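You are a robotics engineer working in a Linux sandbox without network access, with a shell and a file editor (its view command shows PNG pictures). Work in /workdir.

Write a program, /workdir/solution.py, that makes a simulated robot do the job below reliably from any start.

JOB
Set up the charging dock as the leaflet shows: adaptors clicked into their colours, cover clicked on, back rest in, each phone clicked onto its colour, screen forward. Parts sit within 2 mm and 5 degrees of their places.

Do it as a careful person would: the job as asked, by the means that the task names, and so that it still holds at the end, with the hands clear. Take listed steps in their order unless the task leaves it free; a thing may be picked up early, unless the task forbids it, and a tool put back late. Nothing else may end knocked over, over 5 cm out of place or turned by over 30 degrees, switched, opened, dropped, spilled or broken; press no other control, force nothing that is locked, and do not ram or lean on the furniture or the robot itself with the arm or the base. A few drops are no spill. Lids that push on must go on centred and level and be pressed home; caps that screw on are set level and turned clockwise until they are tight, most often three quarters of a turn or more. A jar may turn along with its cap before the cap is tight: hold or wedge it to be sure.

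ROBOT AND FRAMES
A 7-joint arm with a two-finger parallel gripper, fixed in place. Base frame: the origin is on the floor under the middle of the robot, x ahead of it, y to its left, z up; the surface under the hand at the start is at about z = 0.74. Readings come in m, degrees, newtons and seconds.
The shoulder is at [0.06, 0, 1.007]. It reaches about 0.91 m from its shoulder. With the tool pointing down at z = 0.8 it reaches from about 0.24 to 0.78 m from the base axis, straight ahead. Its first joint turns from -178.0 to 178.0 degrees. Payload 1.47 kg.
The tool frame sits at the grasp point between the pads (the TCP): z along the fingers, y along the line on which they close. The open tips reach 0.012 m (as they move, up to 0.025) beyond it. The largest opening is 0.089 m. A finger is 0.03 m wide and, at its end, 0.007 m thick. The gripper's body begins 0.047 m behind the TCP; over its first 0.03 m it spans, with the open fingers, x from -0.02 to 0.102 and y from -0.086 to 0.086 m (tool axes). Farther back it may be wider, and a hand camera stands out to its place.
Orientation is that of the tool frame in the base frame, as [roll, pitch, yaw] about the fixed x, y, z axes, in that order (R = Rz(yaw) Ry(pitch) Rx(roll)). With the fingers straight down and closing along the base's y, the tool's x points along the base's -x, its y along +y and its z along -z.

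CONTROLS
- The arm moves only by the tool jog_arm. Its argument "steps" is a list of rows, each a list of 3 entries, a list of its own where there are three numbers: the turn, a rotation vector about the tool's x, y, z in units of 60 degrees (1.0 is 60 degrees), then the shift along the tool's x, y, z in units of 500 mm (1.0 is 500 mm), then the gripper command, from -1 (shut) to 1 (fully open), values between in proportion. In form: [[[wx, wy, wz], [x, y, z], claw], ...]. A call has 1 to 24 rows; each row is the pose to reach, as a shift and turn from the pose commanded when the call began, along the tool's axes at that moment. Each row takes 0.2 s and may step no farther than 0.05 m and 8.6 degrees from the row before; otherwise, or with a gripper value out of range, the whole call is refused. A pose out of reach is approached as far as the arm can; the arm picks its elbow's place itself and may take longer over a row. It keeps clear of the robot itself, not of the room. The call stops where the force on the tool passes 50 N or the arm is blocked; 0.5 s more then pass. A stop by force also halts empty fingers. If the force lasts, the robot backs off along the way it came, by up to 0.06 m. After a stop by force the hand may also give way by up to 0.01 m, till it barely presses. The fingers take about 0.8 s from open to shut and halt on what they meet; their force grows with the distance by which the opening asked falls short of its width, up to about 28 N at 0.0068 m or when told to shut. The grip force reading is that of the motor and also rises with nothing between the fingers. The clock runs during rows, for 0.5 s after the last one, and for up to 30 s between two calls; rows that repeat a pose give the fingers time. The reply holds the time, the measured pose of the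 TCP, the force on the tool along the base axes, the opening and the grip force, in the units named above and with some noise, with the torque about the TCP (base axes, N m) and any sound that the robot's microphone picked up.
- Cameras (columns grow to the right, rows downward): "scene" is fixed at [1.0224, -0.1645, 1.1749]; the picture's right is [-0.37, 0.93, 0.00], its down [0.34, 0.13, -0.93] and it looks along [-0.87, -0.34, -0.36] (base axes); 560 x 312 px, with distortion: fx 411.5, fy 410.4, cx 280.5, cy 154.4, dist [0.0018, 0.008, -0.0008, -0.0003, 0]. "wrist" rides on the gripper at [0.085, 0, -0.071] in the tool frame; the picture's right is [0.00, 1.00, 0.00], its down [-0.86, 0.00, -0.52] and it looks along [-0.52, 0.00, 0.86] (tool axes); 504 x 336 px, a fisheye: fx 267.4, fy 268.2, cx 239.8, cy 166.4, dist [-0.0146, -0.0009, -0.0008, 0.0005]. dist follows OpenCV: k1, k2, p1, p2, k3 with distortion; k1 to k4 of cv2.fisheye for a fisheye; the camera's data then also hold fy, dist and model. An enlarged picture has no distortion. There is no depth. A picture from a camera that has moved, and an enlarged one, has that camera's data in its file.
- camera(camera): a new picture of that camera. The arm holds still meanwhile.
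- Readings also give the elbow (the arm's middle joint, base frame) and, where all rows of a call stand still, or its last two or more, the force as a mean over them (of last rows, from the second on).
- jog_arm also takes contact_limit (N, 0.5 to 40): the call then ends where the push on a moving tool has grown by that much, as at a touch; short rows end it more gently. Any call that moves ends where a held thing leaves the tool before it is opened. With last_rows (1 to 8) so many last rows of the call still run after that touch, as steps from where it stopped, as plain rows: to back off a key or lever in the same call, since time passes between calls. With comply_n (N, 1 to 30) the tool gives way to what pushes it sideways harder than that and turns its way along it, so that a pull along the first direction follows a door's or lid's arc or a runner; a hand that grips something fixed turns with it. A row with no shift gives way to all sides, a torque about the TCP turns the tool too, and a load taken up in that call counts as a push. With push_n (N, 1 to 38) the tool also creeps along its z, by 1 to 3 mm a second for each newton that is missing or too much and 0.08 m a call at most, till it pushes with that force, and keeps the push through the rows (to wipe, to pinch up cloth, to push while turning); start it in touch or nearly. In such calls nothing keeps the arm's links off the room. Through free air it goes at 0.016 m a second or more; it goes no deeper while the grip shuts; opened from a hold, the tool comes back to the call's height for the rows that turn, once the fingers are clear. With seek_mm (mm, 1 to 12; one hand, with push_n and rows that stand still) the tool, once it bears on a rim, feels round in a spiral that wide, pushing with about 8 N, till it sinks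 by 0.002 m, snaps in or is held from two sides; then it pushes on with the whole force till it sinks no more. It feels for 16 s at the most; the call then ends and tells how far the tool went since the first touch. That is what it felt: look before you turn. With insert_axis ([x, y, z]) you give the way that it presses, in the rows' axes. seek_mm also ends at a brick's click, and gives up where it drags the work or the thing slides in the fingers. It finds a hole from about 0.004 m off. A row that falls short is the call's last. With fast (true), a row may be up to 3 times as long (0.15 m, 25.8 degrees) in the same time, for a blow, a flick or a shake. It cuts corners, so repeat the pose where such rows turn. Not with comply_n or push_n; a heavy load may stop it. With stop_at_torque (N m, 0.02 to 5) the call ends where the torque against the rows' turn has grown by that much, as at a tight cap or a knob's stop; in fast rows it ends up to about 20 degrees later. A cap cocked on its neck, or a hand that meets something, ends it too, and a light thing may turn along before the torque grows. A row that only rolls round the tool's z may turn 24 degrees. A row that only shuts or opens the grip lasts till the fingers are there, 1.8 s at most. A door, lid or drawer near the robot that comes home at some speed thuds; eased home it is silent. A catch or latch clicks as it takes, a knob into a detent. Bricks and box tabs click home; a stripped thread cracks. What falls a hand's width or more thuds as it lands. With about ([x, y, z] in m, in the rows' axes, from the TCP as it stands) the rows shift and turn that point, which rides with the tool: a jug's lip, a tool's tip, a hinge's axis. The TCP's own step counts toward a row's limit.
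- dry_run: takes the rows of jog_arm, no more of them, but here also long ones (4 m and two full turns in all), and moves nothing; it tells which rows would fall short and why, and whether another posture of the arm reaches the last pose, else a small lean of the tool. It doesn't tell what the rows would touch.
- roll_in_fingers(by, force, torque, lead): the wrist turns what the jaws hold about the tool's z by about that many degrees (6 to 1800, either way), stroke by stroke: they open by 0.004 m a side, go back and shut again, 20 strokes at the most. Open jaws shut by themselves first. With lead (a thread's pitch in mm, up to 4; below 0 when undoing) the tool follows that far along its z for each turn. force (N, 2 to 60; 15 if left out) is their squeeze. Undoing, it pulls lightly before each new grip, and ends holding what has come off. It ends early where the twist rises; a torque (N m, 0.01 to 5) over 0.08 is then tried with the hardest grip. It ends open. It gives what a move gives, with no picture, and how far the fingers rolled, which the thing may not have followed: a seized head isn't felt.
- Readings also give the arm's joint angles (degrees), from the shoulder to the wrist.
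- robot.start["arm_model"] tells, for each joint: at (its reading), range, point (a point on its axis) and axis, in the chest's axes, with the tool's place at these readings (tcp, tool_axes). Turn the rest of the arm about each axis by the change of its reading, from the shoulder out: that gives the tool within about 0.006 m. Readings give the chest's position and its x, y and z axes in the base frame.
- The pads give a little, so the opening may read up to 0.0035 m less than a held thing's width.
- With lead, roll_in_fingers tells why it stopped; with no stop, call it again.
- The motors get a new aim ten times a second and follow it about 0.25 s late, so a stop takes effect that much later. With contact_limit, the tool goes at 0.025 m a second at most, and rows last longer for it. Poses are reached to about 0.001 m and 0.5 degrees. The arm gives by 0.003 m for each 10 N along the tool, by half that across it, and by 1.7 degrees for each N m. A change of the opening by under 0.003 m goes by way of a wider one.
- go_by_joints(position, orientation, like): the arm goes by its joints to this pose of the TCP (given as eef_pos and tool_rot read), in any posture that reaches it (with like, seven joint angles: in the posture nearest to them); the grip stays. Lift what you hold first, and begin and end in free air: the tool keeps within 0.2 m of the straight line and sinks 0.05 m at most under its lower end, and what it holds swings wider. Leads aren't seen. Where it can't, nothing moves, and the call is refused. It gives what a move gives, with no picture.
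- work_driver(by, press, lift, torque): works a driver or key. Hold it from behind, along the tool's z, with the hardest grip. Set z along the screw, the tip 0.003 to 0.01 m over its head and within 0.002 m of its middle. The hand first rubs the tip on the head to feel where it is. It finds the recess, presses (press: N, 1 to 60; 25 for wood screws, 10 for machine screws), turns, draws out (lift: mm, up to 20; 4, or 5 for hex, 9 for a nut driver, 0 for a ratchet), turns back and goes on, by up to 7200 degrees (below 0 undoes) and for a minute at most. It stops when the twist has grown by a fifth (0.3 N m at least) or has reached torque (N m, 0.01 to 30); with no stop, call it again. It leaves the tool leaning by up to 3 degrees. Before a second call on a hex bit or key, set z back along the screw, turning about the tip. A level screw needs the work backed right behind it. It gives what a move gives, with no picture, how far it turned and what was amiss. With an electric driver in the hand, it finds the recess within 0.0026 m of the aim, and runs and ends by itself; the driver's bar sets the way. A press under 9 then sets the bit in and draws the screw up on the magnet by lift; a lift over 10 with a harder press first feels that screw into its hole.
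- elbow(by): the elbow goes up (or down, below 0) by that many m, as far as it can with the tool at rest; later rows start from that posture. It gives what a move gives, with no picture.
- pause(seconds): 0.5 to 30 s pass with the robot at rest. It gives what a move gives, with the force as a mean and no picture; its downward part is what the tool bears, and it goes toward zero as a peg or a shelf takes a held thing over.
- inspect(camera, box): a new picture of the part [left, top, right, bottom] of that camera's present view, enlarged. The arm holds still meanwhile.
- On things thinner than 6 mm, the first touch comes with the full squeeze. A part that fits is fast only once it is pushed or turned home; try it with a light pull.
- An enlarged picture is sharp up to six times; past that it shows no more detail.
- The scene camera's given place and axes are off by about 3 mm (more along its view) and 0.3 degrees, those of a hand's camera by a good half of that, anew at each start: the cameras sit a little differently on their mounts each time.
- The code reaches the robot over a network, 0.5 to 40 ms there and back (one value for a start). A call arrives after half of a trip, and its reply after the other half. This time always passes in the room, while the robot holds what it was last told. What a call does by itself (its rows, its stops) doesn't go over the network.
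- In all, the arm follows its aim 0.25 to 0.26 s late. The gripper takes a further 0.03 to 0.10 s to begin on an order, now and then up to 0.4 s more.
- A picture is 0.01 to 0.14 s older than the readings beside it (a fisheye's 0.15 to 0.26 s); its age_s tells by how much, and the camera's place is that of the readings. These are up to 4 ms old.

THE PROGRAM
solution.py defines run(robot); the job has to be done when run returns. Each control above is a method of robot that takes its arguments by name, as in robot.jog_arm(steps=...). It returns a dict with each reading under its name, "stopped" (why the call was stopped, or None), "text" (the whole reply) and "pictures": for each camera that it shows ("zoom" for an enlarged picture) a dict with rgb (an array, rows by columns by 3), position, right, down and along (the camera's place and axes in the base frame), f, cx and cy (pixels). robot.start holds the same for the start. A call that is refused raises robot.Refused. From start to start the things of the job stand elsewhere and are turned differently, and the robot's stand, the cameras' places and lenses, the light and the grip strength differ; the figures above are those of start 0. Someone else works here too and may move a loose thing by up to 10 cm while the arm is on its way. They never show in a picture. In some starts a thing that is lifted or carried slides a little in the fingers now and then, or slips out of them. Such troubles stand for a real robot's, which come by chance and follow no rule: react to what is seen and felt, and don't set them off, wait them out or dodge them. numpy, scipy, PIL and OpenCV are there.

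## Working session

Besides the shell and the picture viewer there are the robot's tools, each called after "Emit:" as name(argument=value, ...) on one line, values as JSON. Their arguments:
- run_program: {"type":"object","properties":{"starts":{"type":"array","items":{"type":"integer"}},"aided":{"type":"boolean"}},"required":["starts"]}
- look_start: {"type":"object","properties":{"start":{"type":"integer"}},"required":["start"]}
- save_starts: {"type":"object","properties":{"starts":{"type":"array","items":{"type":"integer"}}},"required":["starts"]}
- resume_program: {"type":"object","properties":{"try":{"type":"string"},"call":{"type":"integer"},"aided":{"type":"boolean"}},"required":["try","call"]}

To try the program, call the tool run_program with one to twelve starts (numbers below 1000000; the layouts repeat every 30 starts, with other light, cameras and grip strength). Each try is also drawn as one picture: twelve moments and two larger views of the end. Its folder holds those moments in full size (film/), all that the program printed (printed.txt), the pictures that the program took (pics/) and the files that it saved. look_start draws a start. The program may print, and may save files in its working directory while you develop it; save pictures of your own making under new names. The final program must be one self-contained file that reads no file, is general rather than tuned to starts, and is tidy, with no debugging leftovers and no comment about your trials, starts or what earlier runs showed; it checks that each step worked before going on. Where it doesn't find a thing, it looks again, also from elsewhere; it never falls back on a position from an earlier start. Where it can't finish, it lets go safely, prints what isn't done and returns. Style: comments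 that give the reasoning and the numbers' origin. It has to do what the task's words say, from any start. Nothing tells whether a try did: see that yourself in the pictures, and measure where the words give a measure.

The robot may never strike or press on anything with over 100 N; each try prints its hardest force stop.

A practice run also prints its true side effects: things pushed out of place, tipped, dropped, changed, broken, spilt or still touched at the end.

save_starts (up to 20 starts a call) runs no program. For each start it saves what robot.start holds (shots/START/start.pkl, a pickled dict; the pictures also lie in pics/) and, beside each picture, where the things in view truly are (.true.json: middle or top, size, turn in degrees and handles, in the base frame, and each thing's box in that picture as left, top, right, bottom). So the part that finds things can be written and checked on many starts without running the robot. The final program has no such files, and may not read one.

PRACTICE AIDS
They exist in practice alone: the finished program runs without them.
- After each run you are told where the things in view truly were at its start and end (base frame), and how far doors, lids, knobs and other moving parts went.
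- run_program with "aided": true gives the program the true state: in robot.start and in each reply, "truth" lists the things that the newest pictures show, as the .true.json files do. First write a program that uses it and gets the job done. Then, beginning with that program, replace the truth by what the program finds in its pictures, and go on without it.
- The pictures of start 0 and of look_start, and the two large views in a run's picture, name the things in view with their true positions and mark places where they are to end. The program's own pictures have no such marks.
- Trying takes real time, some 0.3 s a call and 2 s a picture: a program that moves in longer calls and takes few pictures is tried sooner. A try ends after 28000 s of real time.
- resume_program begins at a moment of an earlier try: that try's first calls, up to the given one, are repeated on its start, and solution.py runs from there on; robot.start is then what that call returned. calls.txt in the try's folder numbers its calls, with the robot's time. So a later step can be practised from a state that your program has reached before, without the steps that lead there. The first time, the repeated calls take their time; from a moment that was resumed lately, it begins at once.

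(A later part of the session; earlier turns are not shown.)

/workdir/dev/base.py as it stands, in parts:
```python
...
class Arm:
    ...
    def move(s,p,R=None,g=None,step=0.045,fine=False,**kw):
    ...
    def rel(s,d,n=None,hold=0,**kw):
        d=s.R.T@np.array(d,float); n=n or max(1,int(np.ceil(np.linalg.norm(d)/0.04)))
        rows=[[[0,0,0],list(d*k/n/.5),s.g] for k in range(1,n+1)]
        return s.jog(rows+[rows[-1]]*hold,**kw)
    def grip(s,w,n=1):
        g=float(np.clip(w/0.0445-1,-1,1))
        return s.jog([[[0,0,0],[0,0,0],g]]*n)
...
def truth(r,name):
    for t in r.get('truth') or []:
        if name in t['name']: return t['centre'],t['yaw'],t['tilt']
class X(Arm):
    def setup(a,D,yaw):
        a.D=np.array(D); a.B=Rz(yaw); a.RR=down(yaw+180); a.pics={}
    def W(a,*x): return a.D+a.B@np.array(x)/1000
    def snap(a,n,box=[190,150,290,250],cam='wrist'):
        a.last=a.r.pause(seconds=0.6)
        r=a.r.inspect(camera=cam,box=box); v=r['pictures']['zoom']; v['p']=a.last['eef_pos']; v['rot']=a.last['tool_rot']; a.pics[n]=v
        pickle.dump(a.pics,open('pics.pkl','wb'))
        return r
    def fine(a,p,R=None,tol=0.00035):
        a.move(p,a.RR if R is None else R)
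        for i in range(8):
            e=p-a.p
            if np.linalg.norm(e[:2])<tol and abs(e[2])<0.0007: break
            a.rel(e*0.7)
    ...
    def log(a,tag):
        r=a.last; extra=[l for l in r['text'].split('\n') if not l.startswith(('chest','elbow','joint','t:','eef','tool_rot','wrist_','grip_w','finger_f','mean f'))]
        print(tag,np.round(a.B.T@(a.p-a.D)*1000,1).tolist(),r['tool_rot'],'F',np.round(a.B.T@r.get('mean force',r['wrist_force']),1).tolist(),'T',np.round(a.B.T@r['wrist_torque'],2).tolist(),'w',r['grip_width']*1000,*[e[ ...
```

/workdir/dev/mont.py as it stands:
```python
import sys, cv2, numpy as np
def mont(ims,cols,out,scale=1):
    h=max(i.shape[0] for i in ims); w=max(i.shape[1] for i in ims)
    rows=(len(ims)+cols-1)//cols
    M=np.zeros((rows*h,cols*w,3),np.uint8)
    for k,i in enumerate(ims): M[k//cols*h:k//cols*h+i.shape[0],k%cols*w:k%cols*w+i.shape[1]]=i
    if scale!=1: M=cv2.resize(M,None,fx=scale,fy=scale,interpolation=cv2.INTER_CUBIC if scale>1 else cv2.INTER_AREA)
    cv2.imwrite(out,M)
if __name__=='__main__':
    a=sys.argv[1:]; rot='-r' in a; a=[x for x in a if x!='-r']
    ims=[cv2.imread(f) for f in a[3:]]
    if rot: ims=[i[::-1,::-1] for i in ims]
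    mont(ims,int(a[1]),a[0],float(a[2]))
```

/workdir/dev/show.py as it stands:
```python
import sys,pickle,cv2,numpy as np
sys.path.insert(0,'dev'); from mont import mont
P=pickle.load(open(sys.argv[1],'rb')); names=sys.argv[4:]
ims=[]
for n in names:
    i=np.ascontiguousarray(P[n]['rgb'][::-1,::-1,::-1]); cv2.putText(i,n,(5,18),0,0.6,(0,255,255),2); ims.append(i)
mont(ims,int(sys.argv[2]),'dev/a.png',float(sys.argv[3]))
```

Emit:
run_program(starts=[14], aided=true)

```text
start 14: the program ran to its end; ended at 86 s after 79 calls; force stops 0; side effects: none; picture: runs/011_start14/film.png
truly, at the start (base frame, m): white back rest middle [0.696, 0.2, 0.784], turned -90.0 degrees; red adaptor middle [0.648, 0.415, 0.766], turned -90.0 degrees; green adaptor middle [0.528, 0.415, 0.766], turned -90.0 degrees; blue adaptor middle [0.588, 0.415, 0.766], turned -90.0 degrees; dark dock cover middle [0.496, 0.2, 0.755], turned -90.0 degrees; red cased phone middle [0.666, -0.069, 0.812], turned -90.0 degrees; green cased phone middle [0.51, 0.005, 0.812], turned -90.0 degrees; blue cased phone middle [0.588, -0.032, 0.812], turned -90.0 degrees; white charging dock middle [0.598, 0.2, 0.76], turned -90.0 degrees; grey work board middle [0.588, 0.2, 0.755], turned -90.0 degrees
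truly, at the end (base frame, m): white back rest middle [0.696, 0.2, 0.784], turned -90.0 degrees; red adaptor middle [0.598, 0.278, 0.776], turned -90.0 degrees; green adaptor middle [0.598, 0.2, 0.776], turned -90.0 degrees; blue adaptor middle [0.598, 0.122, 0.776], turned -90.0 degrees; dark dock cover middle [0.496, 0.2, 0.755], turned -90.0 degrees; red cased phone middle [0.666, -0.069, 0.812], turned -90.0 degrees; green cased phone middle [0.51, 0.005, 0.812], turned -90.0 degrees; blue cased phone middle [0.588, -0.032, 0.812], turned -90.0 degrees; white charging dock middle [0.598, 0.2, 0.76], turned -90.0 degrees; grey work board middle [0.588, 0.2, 0.755], turned -90.0 degrees; dock leaflet middle [0.839, 0.198, 0.873], turned -90.0 degrees
 the row's line, as far along as the tool got
push [77.8, 0.1, 26.6] [180.0, -0.4, 90.1] F [0.0, -3.7, 7.1] T [-0.07, -0.04, 0.01] w 8.0 heard: snap
push [77.8, -0.1, 26.5] [179.6, -0.4, 90.1] F [0.2, -2.6, 14.2] T [-0.04, -0.05, -0.01] w 8.0
push [77.9, -0.1, 26.5] [179.6, -0.4, 90.1] F [-0.3, -1.8, 15.2] T [-0.08, -0.07, -0.02] w 8.0
([0.598, 0.2, 0.76], -90.0, 0) ([0.598, 0.122, 0.776], -90.0, 0)
g grip [-214.7, -70.0, 16.8] [-179.9, 0.0, 90.1] F [-0.1, -0.1, 0.1] T [-0.01, 0.01, -0.02] w 8.3
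above [2.7, -0.3, 42.5] [179.9, -0.1, 89.6] F [-0.3, 0.2, 0.6] T [0.01, 0.01, -0.02] w 8.3
touch [2.7, -0.2, 39.0] [179.9, -0.1, 89.6] F [-0.4, 0.4, 0.5] T [0.01, 0.02, 0.0] w 8.3 stopped in row 6: the force on the tool changed by as much as was asked; the commanded pose now lies on the row's line, as far along as the tool got
  !! t56.8 p[598.1, 199.2, 798.7] r[-179.7, -0.5, 89.8] F[0.9, 0.7, 0.6] T[-0.03, -0.04, 0.03] w8.3 27.9 mean force: [-1.75, 0.45, 7.27] | the tool went since the first touch: [-0.0004, 0.0008, -0.0111] | heard: snap | stopped in row 3: it sank and bears again, or is held from two sides; the commanded pose is now the measured one
seek [0.8, 0.1, 26.7] [-179.7, -0.5, 89.8] F [-0.5, -1.8, 7.3] T [0.04, -0.03, 0.03] w 8.3 the tool went since the first touch: [-0.0004, 0.0008, -0.0111] heard: snap stopped in row 3: it sank and bears again, or is held from two sides; the commanded pose is now the measured one
([0.598, 0.2, 0.76], -90.0, 0) ([0.598, 0.2, 0.776], -90.0, 0)
r grip [-214.9, 49.9, 17.4] [179.9, 0.0, 89.8] F [0.2, -0.1, -0.2] T [0.03, -0.01, 0.0] w 7.8
above [-76.9, -0.2, 42.0] [-180.0, 0.0, 90.2] F [0.1, 0.2, -0.2] T [-0.02, 0.0, 0.04] w 7.8
touch [-77.6, 0.0, 37.5] [-179.9, -0.1, 90.2] F [-0.8, -0.1, 0.1] T [0.03, 0.01, 0.0] w 7.8 stopped in row 7: the force on the tool changed by as much as was asked; the commanded pose now lies on the row's line, as far along as the tool got
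push [-77.5, 0.0, 27.5] [180.0, -0.3, 90.2] F [-0.6, -2.5, 7.3] T [-0.07, -0.02, 0.04] w 7.8 heard: snap
push [-77.5, -0.2, 27.4] [179.7, -0.3, 90.1] F [0.9, -2.6, 13.8] T [-0.08, -0.05, 0.01] w 7.8
push [-77.5, -0.3, 27.4] [179.5, -0.4, 90.1] F [0.5, -1.0, 14.5] T [0.01, -0.04, 0.0] w 7.8
([0.598, 0.2, 0.76], -90.0, 0) ([0.598, 0.278, 0.776], -90.0, 0)
dict_keys(['stopped', 'text', 't', 'eef_pos', 'tool_rot', 'wrist_force', 'mean force', 'wrist_torque', 'grip_width', 'finger_force', 'joint angles', 'elbow', 'chest position', 'chest axes', 'truth', 'pictures'])
```

```bash
cd /workdir; cat dev/base.py > solution.py; cat >> solution.py <<'E'
def run(robot):
    a=X(robot); a.setup([0.598,0.2,0.772],-90); W=a.W; R=a.RR; a.g=-0.5
    def down_log(n,fmax=22):
        for k in range(n):
            r=a.rel([0,0,-0.002],n=1,hold=2); a.log('  dn')
            if r['mean force'][2]>fmax or 'heard' in r['text']: break
    a.move(W(0,-102,80),R,g=0.3); a.fine(W(0,-102,2)); a.grip(0,2); a.log('cover grip'); a.snap('c0',[140,0,340,336])
    a.rel([0,0,0.06],n=5); a.snap('c1',[140,0,340,336]); a.log('lifted')
    a.move(W(0,-2.2,62),R); a.fine(W(0,-2.2,48)); a.snap('c2',[140,0,340,336])
    a.rel([0,0,-0.024],n=12,contact_limit=3); a.log('touch'); down_log(12); a.snap('c3',[140,0,340,336])
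    a.grip(0.055); a.rel([0,0,0.1]); r=a.snap('c4',[100,0,400,336]); print(truth(r,'charging dock'),truth(r,'cover'))
    a.move(W(0,98,120),R,g=-0.5); a.fine(W(0,98,53.3)); a.grip(0,2); a.log('rest grip'); a.snap('b0',[140,0,340,336])
    a.rel([0,0,0.06],n=5); a.snap('b1',[140,0,340,336]); a.log('lifted')
    a.move(W(0,8.2,113),R); a.fine(W(0,8.2,95)); a.snap('b2',[140,0,340,336])
    a.rel([0,0,-0.024],n=12,contact_limit=3); a.log('touch'); down_log(8,12); a.snap('b3',[140,0,340,336])
    a.grip(0.022); a.rel([0,0,0.1]); r=a.snap('b4',[100,0,400,336]); print(truth(r,'charging dock'),truth(r,'rest'))
    for n,x,y,xs in (('r',269,68,-78),('g',195,-88,0),('b',232,-10,78)):
        a.move(W(x,y,180),R,g=-0.35); a.fine(W(x,y,101.3)); a.grip(0,2); a.log(n+' grip'); a.snap(n+'p0',[140,0,340,336])
        if n!='r': break
        a.rel([0,0,0.13],n=6); a.snap(n+'p1',[140,0,340,336]); a.log('lifted')
        a.move(W(150,-15,231),R); a.move(W(xs,-15,231),R); a.move(W(xs,-5,155),R); a.fine(W(xs,0,146)); a.snap(n+'p2',[170,0,310,200])
        a.rel([0,0,-0.014],n=7,contact_limit=3); a.log('touch'); down_log(10); a.snap(n+'p3',[170,0,310,200])
        a.grip(0.03); a.rel([0,0,0.06]); r=a.snap(n+'p4',[100,0,400,336]); print(truth(r,'charging dock'),truth(r,'red cas'))
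E
```

```text
(no output)
```

Emit:
resume_program(try="runs/011_start14", call=79, aided=true)

```text
start 14: the program ran to its end; ended at 179 s after 103 calls; force stops 0; side effects: dock green phone is still touched; picture: runs/012_start14/film.png
truly, at the start (base frame, m): white back rest middle [0.696, 0.2, 0.784], turned -90.0 degrees; red adaptor middle [0.648, 0.415, 0.766], turned -90.0 degrees; green adaptor middle [0.528, 0.415, 0.766], turned -90.0 degrees; blue adaptor middle [0.588, 0.415, 0.766], turned -90.0 degrees; dark dock cover middle [0.496, 0.2, 0.755], turned -90.0 degrees; red cased phone middle [0.666, -0.069, 0.812], turned -90.0 degrees; green cased phone middle [0.51, 0.005, 0.812], turned -90.0 degrees; blue cased phone middle [0.588, -0.032, 0.812], turned -90.0 degrees; white charging dock middle [0.598, 0.2, 0.76], turned -90.0 degrees; grey work board middle [0.588, 0.2, 0.755], turned -90.0 degrees
truly, at the end (base frame, m): white back rest middle [0.608, 0.201, 0.81], turned -90.0 degrees; green adaptor middle [0.598, 0.2, 0.776], turned -90.0 degrees; blue adaptor middle [0.598, 0.122, 0.776], turned -90.0 degrees; dark dock cover middle [0.596, 0.2, 0.779], turned -90.0 degrees; red cased phone middle [0.598, 0.278, 0.847], turned -90.0 degrees; green cased phone middle [0.51, 0.005, 0.812], turned -90.0 degrees; blue cased phone middle [0.588, -0.032, 0.812], turned -90.0 degrees; grey work board middle [0.588, 0.2, 0.755], turned -90.0 degrees; white charging dock middle [0.598, 0.2, 0.76], turned -90.0 degrees; dock leaflet middle [0.839, 0.198, 0.873], turned -90.0 degrees
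0] [180.0, -0.1, 89.7] F [0.3, 0.3, -0.3] T [0.01, 0.01, -0.03] w 40.099999999999994 stopped in row 8: the force on the tool changed by as much as was asked; the commanded pose now lies on the row's line, as far along as the tool got
  dn [0.6, -2.5, 34.9] [179.9, -0.1, 89.8] F [0.2, 0.9, -0.6] T [0.02, 0.04, -0.01] w 40.099999999999994
  dn [0.1, -2.5, 33.1] [179.9, 0.0, 89.8] F [1.0, 1.2, -0.4] T [0.05, -0.02, 0.05] w 40.099999999999994
  dn [-0.0, -2.3, 30.6] [179.9, -0.1, 89.8] F [1.0, 0.9, -0.8] T [0.02, -0.02, 0.03] w 40.099999999999994
  dn [-0.0, -2.4, 28.7] [179.9, -0.1, 89.8] F [0.4, 0.2, -0.9] T [0.04, -0.02, 0.01] w 40.099999999999994
  dn [-0.0, -2.1, 27.3] [179.9, 0.0, 89.7] F [-0.0, 0.0, -0.5] T [0.01, -0.04, 0.04] w 40.099999999999994
  dn [0.2, -2.2, 25.9] [179.9, 0.3, 89.7] F [0.0, 0.4, 1.2] T [0.03, -0.19, -0.01] w 40.099999999999994 heard: snap
([0.598, 0.2, 0.76], -90.0, 0) ([0.596, 0.2, 0.779], -90.0, 0)
rest grip [0.4, 97.9, 52.7] [180.0, -0.1, 90.1] F [-0.1, 0.3, -0.2] T [0.04, 0.01, -0.01] w 4.0
lifted [-0.5, 97.5, 112.4] [-180.0, -0.1, 90.2] F [-0.1, 0.2, -0.7] T [-0.02, -0.01, -0.02] w 4.0
touch [-0.4, 8.3, 78.9] [-180.0, -0.1, 89.7] F [0.1, 0.1, 1.1] T [-0.01, 0.0, 0.04] w 4.0 stopped in row 10: the force on the tool changed by as much as was asked; the commanded pose now lies on the row's line, as far along as the tool got
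  dn [-0.4, 8.5, 78.8] [-179.9, -0.1, 89.7] F [0.7, -0.7, 3.4] T [-0.07, -0.03, 0.05] w 4.0
  dn [-0.5, 8.9, 78.8] [-179.9, -0.1, 89.7] F [1.5, -2.2, 6.3] T [-0.17, 0.0, 0.1] w 4.0
  dn [-0.5, 8.9, 78.8] [-180.0, -0.1, 89.8] F [0.9, -2.4, 8.8] T [-0.14, -0.06, 0.07] w 4.0
  dn [-0.5, 9.3, 78.7] [-180.0, -0.1, 89.8] F [1.0, -3.5, 12.1] T [-0.24, -0.13, 0.11] w 4.0
([0.598, 0.2, 0.76], -90.0, 0) ([0.608, 0.201, 0.81], -90.0, 2)
r grip [269.0, 67.9, 101.2] [179.9, 0.1, 90.3] F [-0.1, 0.2, 0.2] T [0.02, -0.02, 0.03] w 10.7
lifted [268.3, 67.8, 230.7] [179.9, 0.1, 90.3] F [0.0, -0.1, -1.5] T [0.03, 0.02, -0.01] w 10.4
touch [-77.7, 0.6, 137.5] [180.0, 0.1, 90.1] F [0.6, 0.2, 0.2] T [0.02, -0.15, 0.01] w 10.4 stopped in row 6: the force on the tool changed by as much as was asked; the commanded pose now lies on the row's line, as far along as the tool got
  dn [-77.9, 0.3, 136.6] [180.0, 0.2, 90.1] F [2.3, -0.9, 2.8] T [-0.03, -0.11, 0.0] w 10.4 heard: snap
([0.598, 0.2, 0.76], -90.0, 0) ([0.598, 0.278, 0.847], -90.0, 0)
g grip [195.0, -88.0, 101.2] [-179.8, 0.2, 89.9] F [0.2, 0.1, 0.0] T [-0.01, 0.03, 0.0] w 10.6
```

```bash
cd /workdir; d=$(ls -d runs/* | tail -1); cut -c1-150 $d/printed.txt | head -40;  python3 dev/show.py $d/pics.pkl 7 0.75 c0 c1 c2 c3 c4 b0 b1 b2 b3 rp0 rp1 rp2 rp3 rp4
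```

```text
cover grip [0.2, -102.1, 1.7] [179.9, 0.4, 89.8] F [0.1, 0.2, 0.4] T [0.03, 0.01, -0.03] w 40.099999999999994
lifted [-0.2, -101.8, 62.3] [179.9, 0.3, 89.8] F [-0.1, 0.3, -0.7] T [0.0, 0.01, -0.03] w 40.099999999999994
touch [-0.0, -1.9, 37.0] [180.0, -0.1, 89.7] F [0.3, 0.3, -0.3] T [0.01, 0.01, -0.03] w 40.099999999999994 stopped in row 8: the force on the tool cha
  dn [0.6, -2.5, 34.9] [179.9, -0.1, 89.8] F [0.2, 0.9, -0.6] T [0.02, 0.04, -0.01] w 40.099999999999994
  dn [0.1, -2.5, 33.1] [179.9, 0.0, 89.8] F [1.0, 1.2, -0.4] T [0.05, -0.02, 0.05] w 40.099999999999994
  dn [-0.0, -2.3, 30.6] [179.9, -0.1, 89.8] F [1.0, 0.9, -0.8] T [0.02, -0.02, 0.03] w 40.099999999999994
  dn [-0.0, -2.4, 28.7] [179.9, -0.1, 89.8] F [0.4, 0.2, -0.9] T [0.04, -0.02, 0.01] w 40.099999999999994
  dn [-0.0, -2.1, 27.3] [179.9, 0.0, 89.7] F [-0.0, 0.0, -0.5] T [0.01, -0.04, 0.04] w 40.099999999999994
  dn [0.2, -2.2, 25.9] [179.9, 0.3, 89.7] F [0.0, 0.4, 1.2] T [0.03, -0.19, -0.01] w 40.099999999999994 heard: snap
([0.598, 0.2, 0.76], -90.0, 0) ([0.596, 0.2, 0.779], -90.0, 0)
rest grip [0.4, 97.9, 52.7] [180.0, -0.1, 90.1] F [-0.1, 0.3, -0.2] T [0.04, 0.01, -0.01] w 4.0
lifted [-0.5, 97.5, 112.4] [-180.0, -0.1, 90.2] F [-0.1, 0.2, -0.7] T [-0.02, -0.01, -0.02] w 4.0
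touch [-0.4, 8.3, 78.9] [-180.0, -0.1, 89.7] F [0.1, 0.1, 1.1] T [-0.01, 0.0, 0.04] w 4.0 stopped in row 10: the force on the tool changed by as much 
  dn [-0.4, 8.5, 78.8] [-179.9, -0.1, 89.7] F [0.7, -0.7, 3.4] T [-0.07, -0.03, 0.05] w 4.0
  dn [-0.5, 8.9, 78.8] [-179.9, -0.1, 89.7] F [1.5, -2.2, 6.3] T [-0.17, 0.0, 0.1] w 4.0
  dn [-0.5, 8.9, 78.8] [-180.0, -0.1, 89.8] F [0.9, -2.4, 8.8] T [-0.14, -0.06, 0.07] w 4.0
  dn [-0.5, 9.3, 78.7] [-180.0, -0.1, 89.8] F [1.0, -3.5, 12.1] T [-0.24, -0.13, 0.11] w 4.0
([0.598, 0.2, 0.76], -90.0, 0) ([0.608, 0.201, 0.81], -90.0, 2)
r grip [269.0, 67.9, 101.2] [179.9, 0.1, 90.3] F [-0.1, 0.2, 0.2] T [0.02, -0.02, 0.03] w 10.7
lifted [268.3, 67.8, 230.7] [179.9, 0.1, 90.3] F [0.0, -0.1, -1.5] T [0.03, 0.02, -0.01] w 10.4
touch [-77.7, 0.6, 137.5] [180.0, 0.1, 90.1] F [0.6, 0.2, 0.2] T [0.02, -0.15, 0.01] w 10.4 stopped in row 6: the force on the tool changed by as much
  dn [-77.9, 0.3, 136.6] [180.0, 0.2, 90.1] F [2.3, -0.9, 2.8] T [-0.03, -0.11, 0.0] w 10.4 heard: snap
([0.598, 0.2, 0.76], -90.0, 0) ([0.598, 0.278, 0.847], -90.0, 0)
g grip [195.0, -88.0, 101.2] [-179.8, 0.2, 89.9] F [0.2, 0.1, 0.0] T [-0.01, 0.03, 0.0] w 10.6
```

View /workdir/dev/a.png

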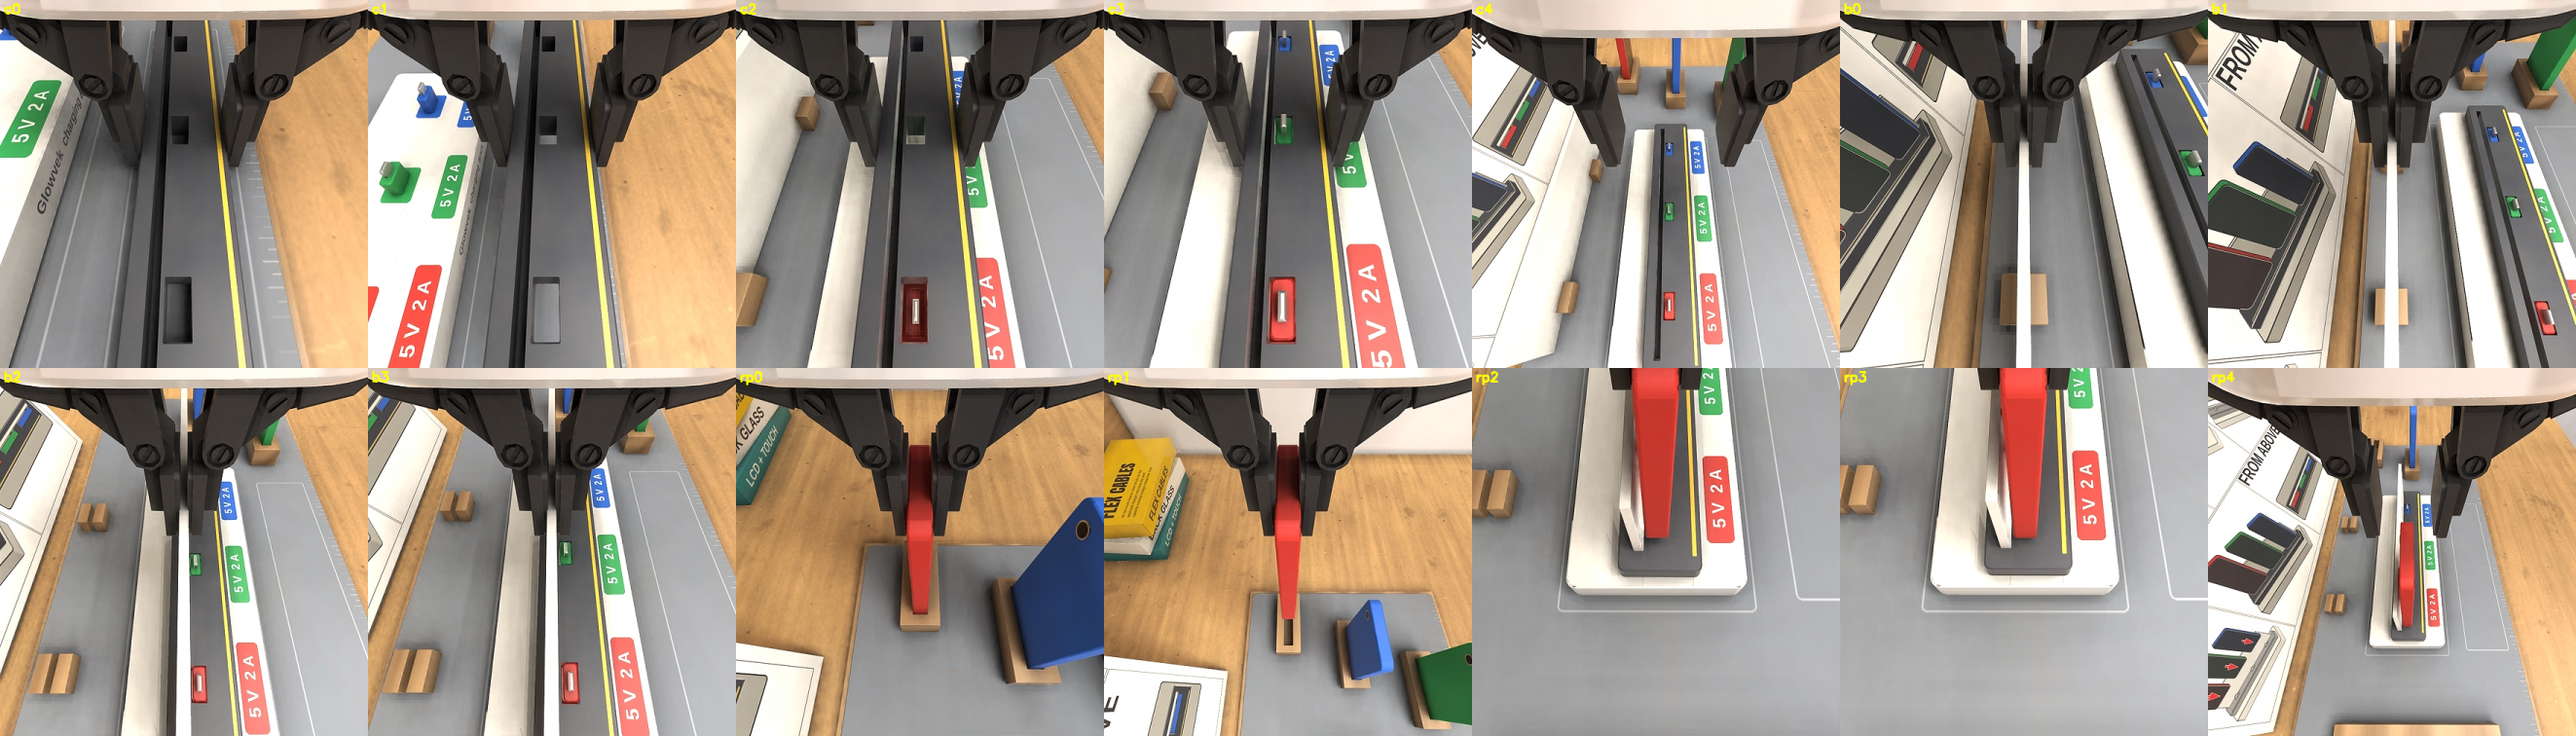

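```bash
cd /workdir
cat > dev/p1.py <<'E'
"""Sets up the charging dock: adaptors, cover, back rest, phones, in the leaflet's order.

The dock's printed marks calibrate the hand camera. Each part is then found in pictures, gripped
across its thickness, measured again between the fingers, and lowered onto the freshly measured
dock under a force guard. A click and a last look tell that it is home.

Lengths are in mm, angles in degrees, forces in N; poses are 4 x 4 matrices. The dock's frame
lies in the middle of its top: x from the red to the blue socket, y to the back, z up. A part's
frame lies in the middle of its body, with the same axes once it is fitted.
"""
import itertools

import cv2
import numpy as np
from numpy.linalg import inv, norm
from scipy.ndimage import gaussian_filter1d, map_coordinates
from scipy.optimize import least_squares
from scipy.spatial.transform import Rotation


class Setback(Exception):
    """A step did not work; it may work when it is begun afresh."""


# ---------------------------------------------------------------------------- geometry

def shift(x=0.0, y=0.0, z=0.0):
    pose = np.eye(4)
    pose[:3, 3] = x, y, z
    return pose


def turn(x=0.0, y=0.0, z=0.0):
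    pose = np.eye(4)
    pose[:3, :3] = Rotation.from_rotvec([x, y, z], degrees=True).as_matrix()
    return pose


def moved(pose, by):
    """The pose after a shift by[:3] and a turn by[3:] in its own axes."""
    return pose @ shift(*by[:3]) @ turn(*by[3:])


def offset(pose, other):
    """The shift and turn, in the axes of pose, that lead to the other pose."""
    step = inv(pose) @ other
    return np.r_[step[:3, 3], Rotation.from_matrix(step[:3, :3]).as_rotvec(degrees=True)]


def placed(pose, points):
    return np.asarray(points, float) @ pose[:3, :3].T + pose[:3, 3]


def heading(vector):
    return np.degrees(np.arctan2(vector[1], vector[0]))


def wrapped(angle):
    return (angle + 180) % 360 - 180


def box(pose, low, high):
    """A box from corner to corner in the frame of pose, as (its middle's pose, half sizes)."""
    low, high = np.array(low, float), np.array(high, float)
    return pose @ shift(*(low + high) / 2), (high - low) / 2


def gaps(poses, half, other):
    """How far a box stays from another at each of its poses, by separating axes."""
    rel = inv(other[0]) @ poses
    own = rel[:, :3, :3].transpose(0, 2, 1)
    fixed = np.broadcast_to(np.eye(3), own.shape)
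    crossed = np.cross(own[:, :, None], fixed[:, None]).reshape(-1, 9, 3)
    axes = np.concatenate([own, fixed, crossed], axis=1)
    length = norm(axes, axis=2)
    apart = (np.abs(np.einsum("nak,nk->na", axes, rel[:, :3, 3])) - np.abs(axes) @ other[1]
             - np.abs(axes @ rel[:, :3, :3]) @ half)
    return np.where(length > 0.05, apart / np.maximum(length, 0.05), -np.inf).max(axis=1)


# ---------------------------------------------------------------------------- the hand's shape

FINGER_HALF_WIDTH = 15.0
FULL_OPENING = 89.0


def tip_reach(opening):
    """How far the tips stand beyond the TCP; the fingers swing on an arc (measured by touch)."""
    return float(np.interp(opening, [20, 40, 60, 89], [25.3, 23.9, 21.2, 12.4]))


def hand_boxes(opening):
    """Fingers, knuckles, body and camera in the tool frame, after the data sheet and pictures."""
    tool, tip, pad = np.eye(4), tip_reach(opening), opening / 2
    boxes = [box(tool, (-20, -55, -77), (20, 55, -47)),
             box(tool, (-58, -58, -175), (40, 58, -70)),
             box(tool, (20, -18, -130), (108, 18, -47))]
    for side in (tool, turn(z=180)):
        boxes += [box(side, (-15, pad, tip - 14), (15, pad + 7.5, tip)),
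                  box(side, (-15, pad, tip - 42), (15, pad + 13, tip - 14)),
                  box(side, (-19, pad + 2, tip - 62), (19, pad + 24, tip - 34)),
                  box(side, (-19, pad + 8, -77), (19, max(pad + 42, 62), tip - 50))]
    return boxes


# ---------------------------------------------------------------------------- pictures

class View:
    """A picture and its camera. A hand camera's view also knows the tool that carried it."""

    def __init__(self, picture, tool=None, mount=None, opening=0.0):
        self.rgb = np.asarray(picture["rgb"], np.float32)[..., :3]
        self.size = np.array(self.rgb.shape[1::-1])
        self.focal = np.array([picture["f"], picture.get("fy", picture["f"])], float)
        self.centre = np.array([picture["cx"], picture["cy"]], float)
        self.fisheye = picture.get("model") == "fisheye"
        self.dist = np.array(picture.get("dist", np.zeros(5)), float)
        self.tool, self.mount, self.opening = tool, mount, opening
        self.given = shift(*np.multiply(picture["position"], 1000))
        axes = np.column_stack([picture["right"], picture["down"], picture["along"]])
        self.given[:3, :3] = Rotation.from_matrix(axes).as_matrix()

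    @property
    def pose(self):
        return self.given if self.tool is None else self.tool @ self.mount

    def project(self, points):
        x, y, z = placed(inv(self.pose), points).T
        if self.fisheye:
            off_axis = np.hypot(x, y) + 1e-9
            angle = np.arctan2(off_axis, z)
            scale = angle * np.polyval([*self.dist[::-1], 1], angle ** 2) / off_axis
        else:
            z = np.maximum(z, 1.0)
            squared = np.minimum((x * x + y * y) / z ** 2, 2.0)
            scale = (1 + self.dist[0] * squared + self.dist[1] * squared ** 2) / z
        return np.column_stack([x * scale, y * scale]) * self.focal + self.centre

    def on_level(self, pixels, z):
        """Where the rays of these pixels meet the level z."""
        flat = ((np.atleast_2d(pixels) - self.centre) / self.focal)[None]
        undistort = cv2.fisheye.undistortPoints if self.fisheye else cv2.undistortPoints
        flat = undistort(flat, np.eye(3), self.dist).reshape(-1, 2)
        rays = np.column_stack([flat, np.ones(len(flat))]) @ self.pose[:3, :3].T
        eye = self.pose[:3, 3]
        return eye + rays * ((z - eye[2]) / np.minimum(rays[:, 2], -1e-3))[:, None]

    def sees(self, points, blockers=()):
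        """Which points lie in the picture, with neither the hand nor a blocker in the way."""
        pixels = self.project(points)
        seen = np.all((pixels > 3) & (pixels < self.size - 4), axis=1)
        if self.tool is not None:
            hand = hand_boxes(self.opening + 0.8)
            blockers = [*blockers, *((self.tool @ at, half) for at, half in hand[:1] + hand[3:])]
        for at, half in blockers:
            eye = placed(inv(at), self.pose[:3, 3])
            ray = placed(inv(at), points) - eye + 1e-9
            ends = np.sort([(-half - eye) / ray, (half - eye) / ray], axis=0)
            enters, leaves = ends[0].max(axis=1), ends[1].min(axis=1)
            seen &= ~((enters < leaves) & (enters < 1) & (leaves > 0))
        return seen

    def sample(self, pixels):
        rows_cols = [pixels[..., 1], pixels[..., 0]]
        return np.stack([map_coordinates(self.rgb[..., k], rows_cols, order=1, mode="nearest")
                         for k in range(3)], axis=-1)


def strength(rgb, look):
    """How much colours have a look, scaled so that the things with it reach about 1 and the
    wood, the grey board and white stay near 0. Ratios, so that the exposure hardly matters."""
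    r, g, b = rgb[..., 0], rgb[..., 1], rgb[..., 2]
    total = r + g + b + 40
    if look == "red":
        return (r - g - np.abs(g - b)) / total / 0.34
    if look == "green":
        return (g - np.maximum(r, b)) / total / 0.17
    if look == "blue":
        return (b - np.maximum(r, g)) / total / 0.21
    if look == "yellow":
        return (g - b - np.abs(r - g) / 2) / total / 0.2
    if look == "white":
        return np.log(rgb.min(axis=-1) + 15) / 0.6
    return -np.log(total) / 0.6


def blobs(view, look, level=0.45, least=4):
    """The convex outlines of the regions whose strength of that look passes the level."""
    mask = (strength(cv2.GaussianBlur(view.rgb, (0, 0), 0.6), look) > level).astype(np.uint8)
    count, labels, stats, _ = cv2.connectedComponentsWithStats(mask)
    return [cv2.convexHull(np.argwhere(labels == k)[:, ::-1].astype(np.float32))[:, 0]
            for k in range(1, count) if stats[k, cv2.CC_STAT_AREA] >= least]


def middle(outline):
    return (outline.min(axis=0) + outline.max(axis=0)) / 2


# ---------------------------------------------------------------------------- models of edges

class Mark:
    """A flat rectangle on a part: a printed field or the rim of a hole. look is that of its
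    inside (None: any change); it counts only in searches of at most `within` mm, as it could
    be mistaken for a neighbouring edge in wider ones."""

    def __init__(self, centre, half, corner, look, sides="+x -x +y -y", within=np.inf):
        self.centre, self.look, self.within = np.array(centre, float), look, within
        points, tangents = [], []
        for side in sides.split():
            across = "xy".index(side[1])
            along, sign = np.eye(3)[1 - across], 1 if side[0] == "+" else -1
            span = half[1 - across] - corner
            for t in np.linspace(-span, span, int(np.clip(span, 5, 50))):
                points.append(self.centre + sign * half[across] * np.eye(3)[across] + t * along)
                tangents.append(along)
        self.points, self.tangents = np.array(points), np.array(tangents)

    def outline(self, view, pose):
        return self.points, self.tangents


class Solid:
    """A box with the edges along `axis` rounded and the others bevelled, seen by its outline."""

    def __init__(self, centre, half, axis, corner, bevel, look, within=np.inf):
        self.centre, self.look, self.within = np.array(centre, float), look, within
        angles = np.radians(np.repeat([0, 90, 180, 270], 5) + np.tile(np.linspace(0, 90, 5), 4))
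        quadrant = np.repeat([[1, 1], [-1, 1], [-1, -1], [1, -1]], 5, axis=0)
        core = quadrant * (np.delete(half, axis) - corner)
        ring = np.column_stack([np.cos(angles), np.sin(angles)])
        self.points = self.centre + np.vstack([
            np.insert(core + (corner - inset) * ring, axis,
                      sign * (half[axis] - bevel + inset), axis=1)
            for sign in (-1, 1) for inset in (0, bevel)])

    def outline(self, view, pose):
        eye = placed(inv(view.pose) @ pose, self.points)
        flat = (eye[:, :2] / np.maximum(eye[:, 2:], 1) * view.focal).astype(np.float32)
        hull = cv2.convexHull(flat, returnPoints=False)[:, 0]
        hull = np.append(hull, hull[0])
        run = np.r_[0, np.cumsum(norm(np.diff(flat[hull], axis=0), axis=1) + 1e-6)]
        at = np.linspace(0, run[-1], int(np.clip(run[-1] / 4, 24, 500)), endpoint=False)
        side = np.searchsorted(run, at, side="right") - 1
        first, second = self.points[hull[side]], self.points[hull[side + 1]]
        share = ((at - run[side]) / np.diff(run)[side])[:, None]
        return first + share * (second - first), (second - first) / norm(second - first, axis=1)[:, None]


def find_edges(view, shapes, pose, reach, blockers=()):
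    """Searches across the model's visible outlines, up to reach mm each way, for the true edges.
    Gives the model's points, the pixels found for them (nan if none) and the search directions."""
    found = [(np.empty((0, 3)), np.empty((0, 2)), np.empty((0, 2)))]
    for shape in shapes:
        if reach > shape.within:
            continue
        points, tangents = shape.outline(view, pose)
        seen = view.sees(placed(pose, points), blockers)
        if not seen.any():
            continue
        points, tangents = points[seen], tangents[seen]
        world = placed(pose, points)
        pixels = view.project(world)
        along = view.project(placed(pose, points + 0.05 * tangents)) - pixels
        along /= norm(along, axis=1)[:, None] + 1e-12
        out = along[:, ::-1] * [1, -1]
        inside = view.project(placed(pose, [shape.centre]))
        out *= np.sign(np.sum(out * (pixels - inside), axis=1))[:, None]

        span = max(2.0, reach * view.focal[0] / np.median(norm(world - view.pose[:3, 3], axis=1)))
        steps = np.arange(-round(2 * span) - 8, round(2 * span) + 9) / 2
        line = pixels[:, None] + steps[None, :, None] * out[:, None]
        colours = np.mean([view.sample(line + k * along[:, None]) for k in (-1, 0, 1)], axis=0)
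        slope = gaussian_filter1d(colours, 1.8, axis=1, order=1)
        if shape.look is None:
            drop = norm(slope, axis=2) / (gaussian_filter1d(colours.mean(axis=2), 4, axis=1) + 30)
        else:
            drop = -gaussian_filter1d(strength(colours, shape.look), 2.2, axis=1, order=1)
        nearness = (np.abs(steps) <= span) / (1 + 0.7 * (steps / span) ** 2)
        best = np.argmax(drop * nearness, axis=1)
        rows = np.arange(len(best))

        # The look tells which edge it is; the plain colour change places it without bias.
        change = colours[rows, np.maximum(best - 5, 0)] - colours[rows, np.minimum(best + 5, len(steps) - 1)]
        steep = -np.einsum("nsk,nk->ns", slope, change)
        close = np.abs(np.arange(len(steps)) - best[:, None]) <= 3
        peak = np.clip(np.argmax(np.where(close, steep, -np.inf), axis=1), 1, len(steps) - 2)
        before, top, after = (steep[rows, peak + k] for k in (-1, 0, 1))
        between = np.clip((before - after) / (2 * (before - 2 * top + after) - 1e-9), -1, 1)
        edge = pixels + out * (steps[peak] + between / 2)[:, None]
        edge[drop[rows, best] < 0.02] = np.nan
        found.append((points, edge, out))
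    return [np.vstack(column) for column in zip(*found)]


def misses(view, pose, edges):
    """How many pixels the model's points lie from the edges found for them."""
    points, pixels, out = edges
    return np.sum((view.project(placed(pose, points)) - pixels) * out, axis=1)


def robust_solve(errors, start, spread, scale):
    """Least squares with Cauchy weights on errors(x) (pixels; nan is left out), with x held to
    0 +- spread. An edge's points err together, so ten of them count as one of 0.4 pixels."""
    x, spread = np.array(start, float), np.array(spread, float)
    for _ in range(5):
        now = errors(x)
        use = np.isfinite(now)
        slopes = np.column_stack([(errors(x + 0.01 * e) - now)[use] / 0.01 for e in np.eye(len(x))])
        weighted = slopes.T / (1 + (now[use] / scale) ** 2) / (10 * 0.4 ** 2)
        x -= np.linalg.solve(weighted @ slopes + np.diag(spread ** -2),
                             weighted @ now[use] + x * spread ** -2)
    return x


def fit(views, shapes, guess, spread, reaches, blockers=()):
    """The pose near the guess (within about spread, per axis) that lays the shapes on the
    pictures' edges, and the share of their visible outline that then lies on an edge."""
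    x = np.zeros(6)
    for reach in reaches:
        edges = [find_edges(v, shapes, moved(guess, x), reach, blockers) for v in views]

        def errors(by):
            return np.concatenate([misses(v, moved(guess, by), e) for v, e in zip(views, edges)])

        per_mm = np.mean([v.focal[0] / norm(v.pose[:3, 3] - guess[:3, 3]) for v in views])
        x = robust_solve(errors, x, spread, max(0.6, reach * per_mm / 4))
    left = np.abs(errors(x))
    return moved(guess, x), np.sum(left < max(1.0, 0.25 * per_mm)) / max(len(left), 20)
E
cat > dev/p2.py <<'E'


# ---------------------------------------------------------------------------- the kit
# Sizes are those of the parts themselves, measured in calibrated close-ups to about 0.1 mm.

TABLE_Z = 740.0                    # given; it only guides searches
BOARD_THICKNESS = 8.0
DOCK_HALF = (125.0, 45.0)
DOCK_HEIGHT = 24.0
SOCKETS = {"red": -78.0, "green": 0.0, "blue": 78.0}
LABEL_Y = -33.3
DOCK_LABELS = [Mark((x, LABEL_Y, 0), (25, 7.25), 3.5, colour) for colour, x in SOCKETS.items()]
DOCK_PATCHES = [Mark((x, 0, 0), (14, 9.95), 3.5, colour) for colour, x in SOCKETS.items()]

STRIPE_Y = -16.3
COVER_SHAPES = [Mark((0, STRIPE_Y, 7), (112.7, 1.0), 0.5, "yellow"),
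                Mark((0, 10.4, 7), (110.3, 2.3), 0.8, "dark", "+y", within=1.5),
                Mark((0, 10.4, 7), (110.3, 2.3), 0.8, "dark", "+x -x", within=3),
                *(Mark((x, 2.2, 7), (9.4, 4.45), 1.0, None, "+x -x -y", within=3)
                  for x in SOCKETS.values())]


class Part:
    """half: half sizes of the body; below, above: how far plugs stand out of it; seat: its pose
    on the dock; entry: how deep it sinks into its seat; tips: the finger tips' height on it."""

    def __init__(self, kind, colour, half, shapes, seat, entry, tips, below=0.0, above=0.0):
        self.kind, self.colour, self.shapes = kind, colour, shapes
        self.name = f"{colour} {kind}"
        self.half, self.below, self.above = np.array(half, float), below, above
        self.seat, self.entry, self.tips = seat, entry, tips
        self.pose = None           # where it was last seen, while it is not fitted
        self.fitted = False

    def bounds(self, pose):
        return box(pose, -self.half - [0, 0, self.below], self.half + [0, 0, self.above])


def adaptor(colour):
    shapes = [Solid((0, 0, 0), (9, 4, 7), 2, 2.0, 0.5, colour),
              Solid((0, 0, 10), (4.15, 1.25, 3), 2, 0.3, 0.6, None, within=1),
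              Solid((0, 0, -13), (6, 2.25, 6), 2, 0.3, 0.3, None, within=1)]
    return Part("adaptor", colour, (9, 4, 7), shapes, shift(SOCKETS[colour], 0, 7), 12, -5, 12, 6)


def cover():
    return Part("cover", "dark", (120, 20, 7), COVER_SHAPES, shift(0, -2.2, 7), 14, -5)


def back_rest():
    shapes = [Solid((0, 0, 0), (110, 2, 36), 1, 0.3, 0.2, "white")]
    return Part("back rest", "white", (110, 2, 36), shapes, shift(0, 8.2, 38), 12, 12)


def phone(colour):
    shapes = [Solid((0, 0, 0), (29.5, 5.5, 61), 1, 6.0, 0.8, colour)]
    return Part("phone", colour, (29.5, 5.5, 61), shapes, shift(SOCKETS[colour], 0, 75), 6, 33)
E
cat > dev/off.py <<'E'
import sys,pickle; sys.path.insert(0,'/workdir/dev')
exec(''.join(open(f'/workdir/dev/p{i}.py').read() for i in (1,2)))
from mont import mont
np.set_printoptions(precision=2,suppress=True,linewidth=170,legacy='1.25')
def toolof(p,rot):
    T=shift(*np.multiply(p,1000)); T[:3,:3]=Rotation.from_euler('xyz',rot,degrees=True).as_matrix(); return T
def overlay(v,shapes,pose,reach=0.5,blockers=(),k=1,tag=''):
    im=cv2.resize(v.rgb[...,::-1].astype(np.uint8),None,fx=k,fy=k,interpolation=cv2.INTER_CUBIC)
    e=find_edges(v,shapes,pose,reach,blockers)
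    if len(e[0]):
      for u,m in zip(v.project(placed(pose,e[0])),misses(v,pose,e)):
        u=(u+.5)*k-.5; cv2.circle(im,(int(u[0]*16),int(u[1]*16)),14,(255,255,0) if abs(m)<1.2 else (255,0,255),-1,cv2.LINE_AA,4)
    cv2.putText(im,tag,(5,18),0,0.6,(0,255,255),2)
    return im
E
cat > dev/t1.py <<'E'
exec(open('/workdir/dev/off.py').read())
P=pickle.load(open('runs/008_start14/pics.pkl','rb'))
M0=shift(85.3,0,-70.5); M0[:3,:3]=Rotation.from_euler('xyz',[-31.15,0,90],degrees=True).as_matrix()
def V(c,M,w=None): return View(c,toolof(c['p'],c['rot']),M,c.get('w',0.089)*1000 if w is None else w)
D=shift(598,200,772)@turn(z=-90); S=DOCK_LABELS+DOCK_PATCHES
for names in (['dockA_0','dockB_0','dockC_0'],[n for n in P if n[:4]=='dock' and '_' in n]+['covA_0','covB_0']):
  vs=[V(P[n],M0) for n in names]; x=np.zeros(12)
  for reach in (4,2,1,.6):
    E=[find_edges(v,S,moved(D,x[6:]),reach) for v in vs]
    def err(x):
        for v in vs: v.mount=moved(M0,x[:6])
        return np.concatenate([misses(v,moved(D,x[6:]),e) for v,e in zip(vs,E)])
    x=robust_solve(err,x,[3,3,3,.3,.3,.3,9,9,9,.02,.02,3],max(.6,reach)); r=err(x)
  print(x,np.nanmedian(np.abs(r)),np.mean(np.abs(r)<1))
M=moved(M0,x[:6]); np.save('dev/M14.npy',M)
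# shape dimensions
def dims(make,p0,sets,show):
    p=np.array(p0,float)
    for reach in (1.5,1,.5,.4,.4):
        E=[]
        for v,T in sets:
            s=make(p); pts,px,out=find_edges(v,[s],T,reach); E.append((pts,px,out))
        def err(d):
            s=make(p+d); r=[]
            for (v,T),(pts,px,out) in zip(sets,E):
                U=v.project(placed(T,s.points)); r.append((U@out.T).max(0)-(px*out).sum(1))
            return np.concatenate(r)
        p=p+robust_solve(err,0*p,[1]*len(p),1.0); r=err(0*p)
    print(p,np.nanmedian(np.abs(r)),np.mean(np.abs(r)<1.2))
    return [overlay(sets[i][0],[make(p)],sets[i][1]) for i in show]
ims=[]
P9=pickle.load(open('runs/009_start14/pics.pkl','rb'))
sets=[(V(P[n+'_0'],M),D@shift(-215,-70,-3)) for n in ('adA','adB','adC')]
ims+=dims(lambda p:Solid(p[:3],p[3:6],2,p[6],p[7],'green'),[0,0,0,9,4,7,2,.5],sets,[1])
ims+=dims(lambda p:Solid(p[:3],p[3:6],2,.3,p[6],None),[0,0,10,4.15,1.25,3,.6],sets,[1,2])
sets=[(V(P[n],M),D@shift(195,-88,40)) for n in ('phA_0','phA_1','phB_0','phB_1')]
ims+=dims(lambda p:Solid(p[:3],p[3:6],1,p[6],p[7],'green'),[0,0,0,29.5,5.5,61,6,.8],sets,[0,2])
v=V(P['f40'],M); im=v.rgb[...,::-1].astype(np.uint8).copy()
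uv=np.mgrid[0:504:6,0:504:6].reshape(2,-1).T
for u,s in zip(uv,v.sees(v.on_level(uv.astype(float),700))):
    if not s: cv2.circle(im,(int(u[0]),int(u[1])),1,(0,255,255),-1)
ims.append(im)
mont(ims,3,'dev/a.png')
E
python3 dev/t1.py
```

```text
[-0.19  2.36 -1.41  0.03  0.17 -0.   -0.27 -0.32 -0.42  0.    0.    0.1 ] 0.0812676602020717 1.0
[-0.01  2.32 -1.25  0.04  0.1   0.09 -0.26 -0.31 -0.44 -0.    0.01 -0.01] 0.1722280514901695 0.9743309666848716
[-0.3   0.04 -0.32  8.99  4.01  6.67  2.02  0.58] 0.35058924490030563 0.7973333333333333
[-0.1  -0.05  8.76  4.48  1.22  2.38  2.17] 0.5823717972963607 0.6809815950920245
[-0.06  0.25 -0.07 29.67  5.29 60.82  6.54  0.92] 0.09286218490981923 0.8508771929824561
```

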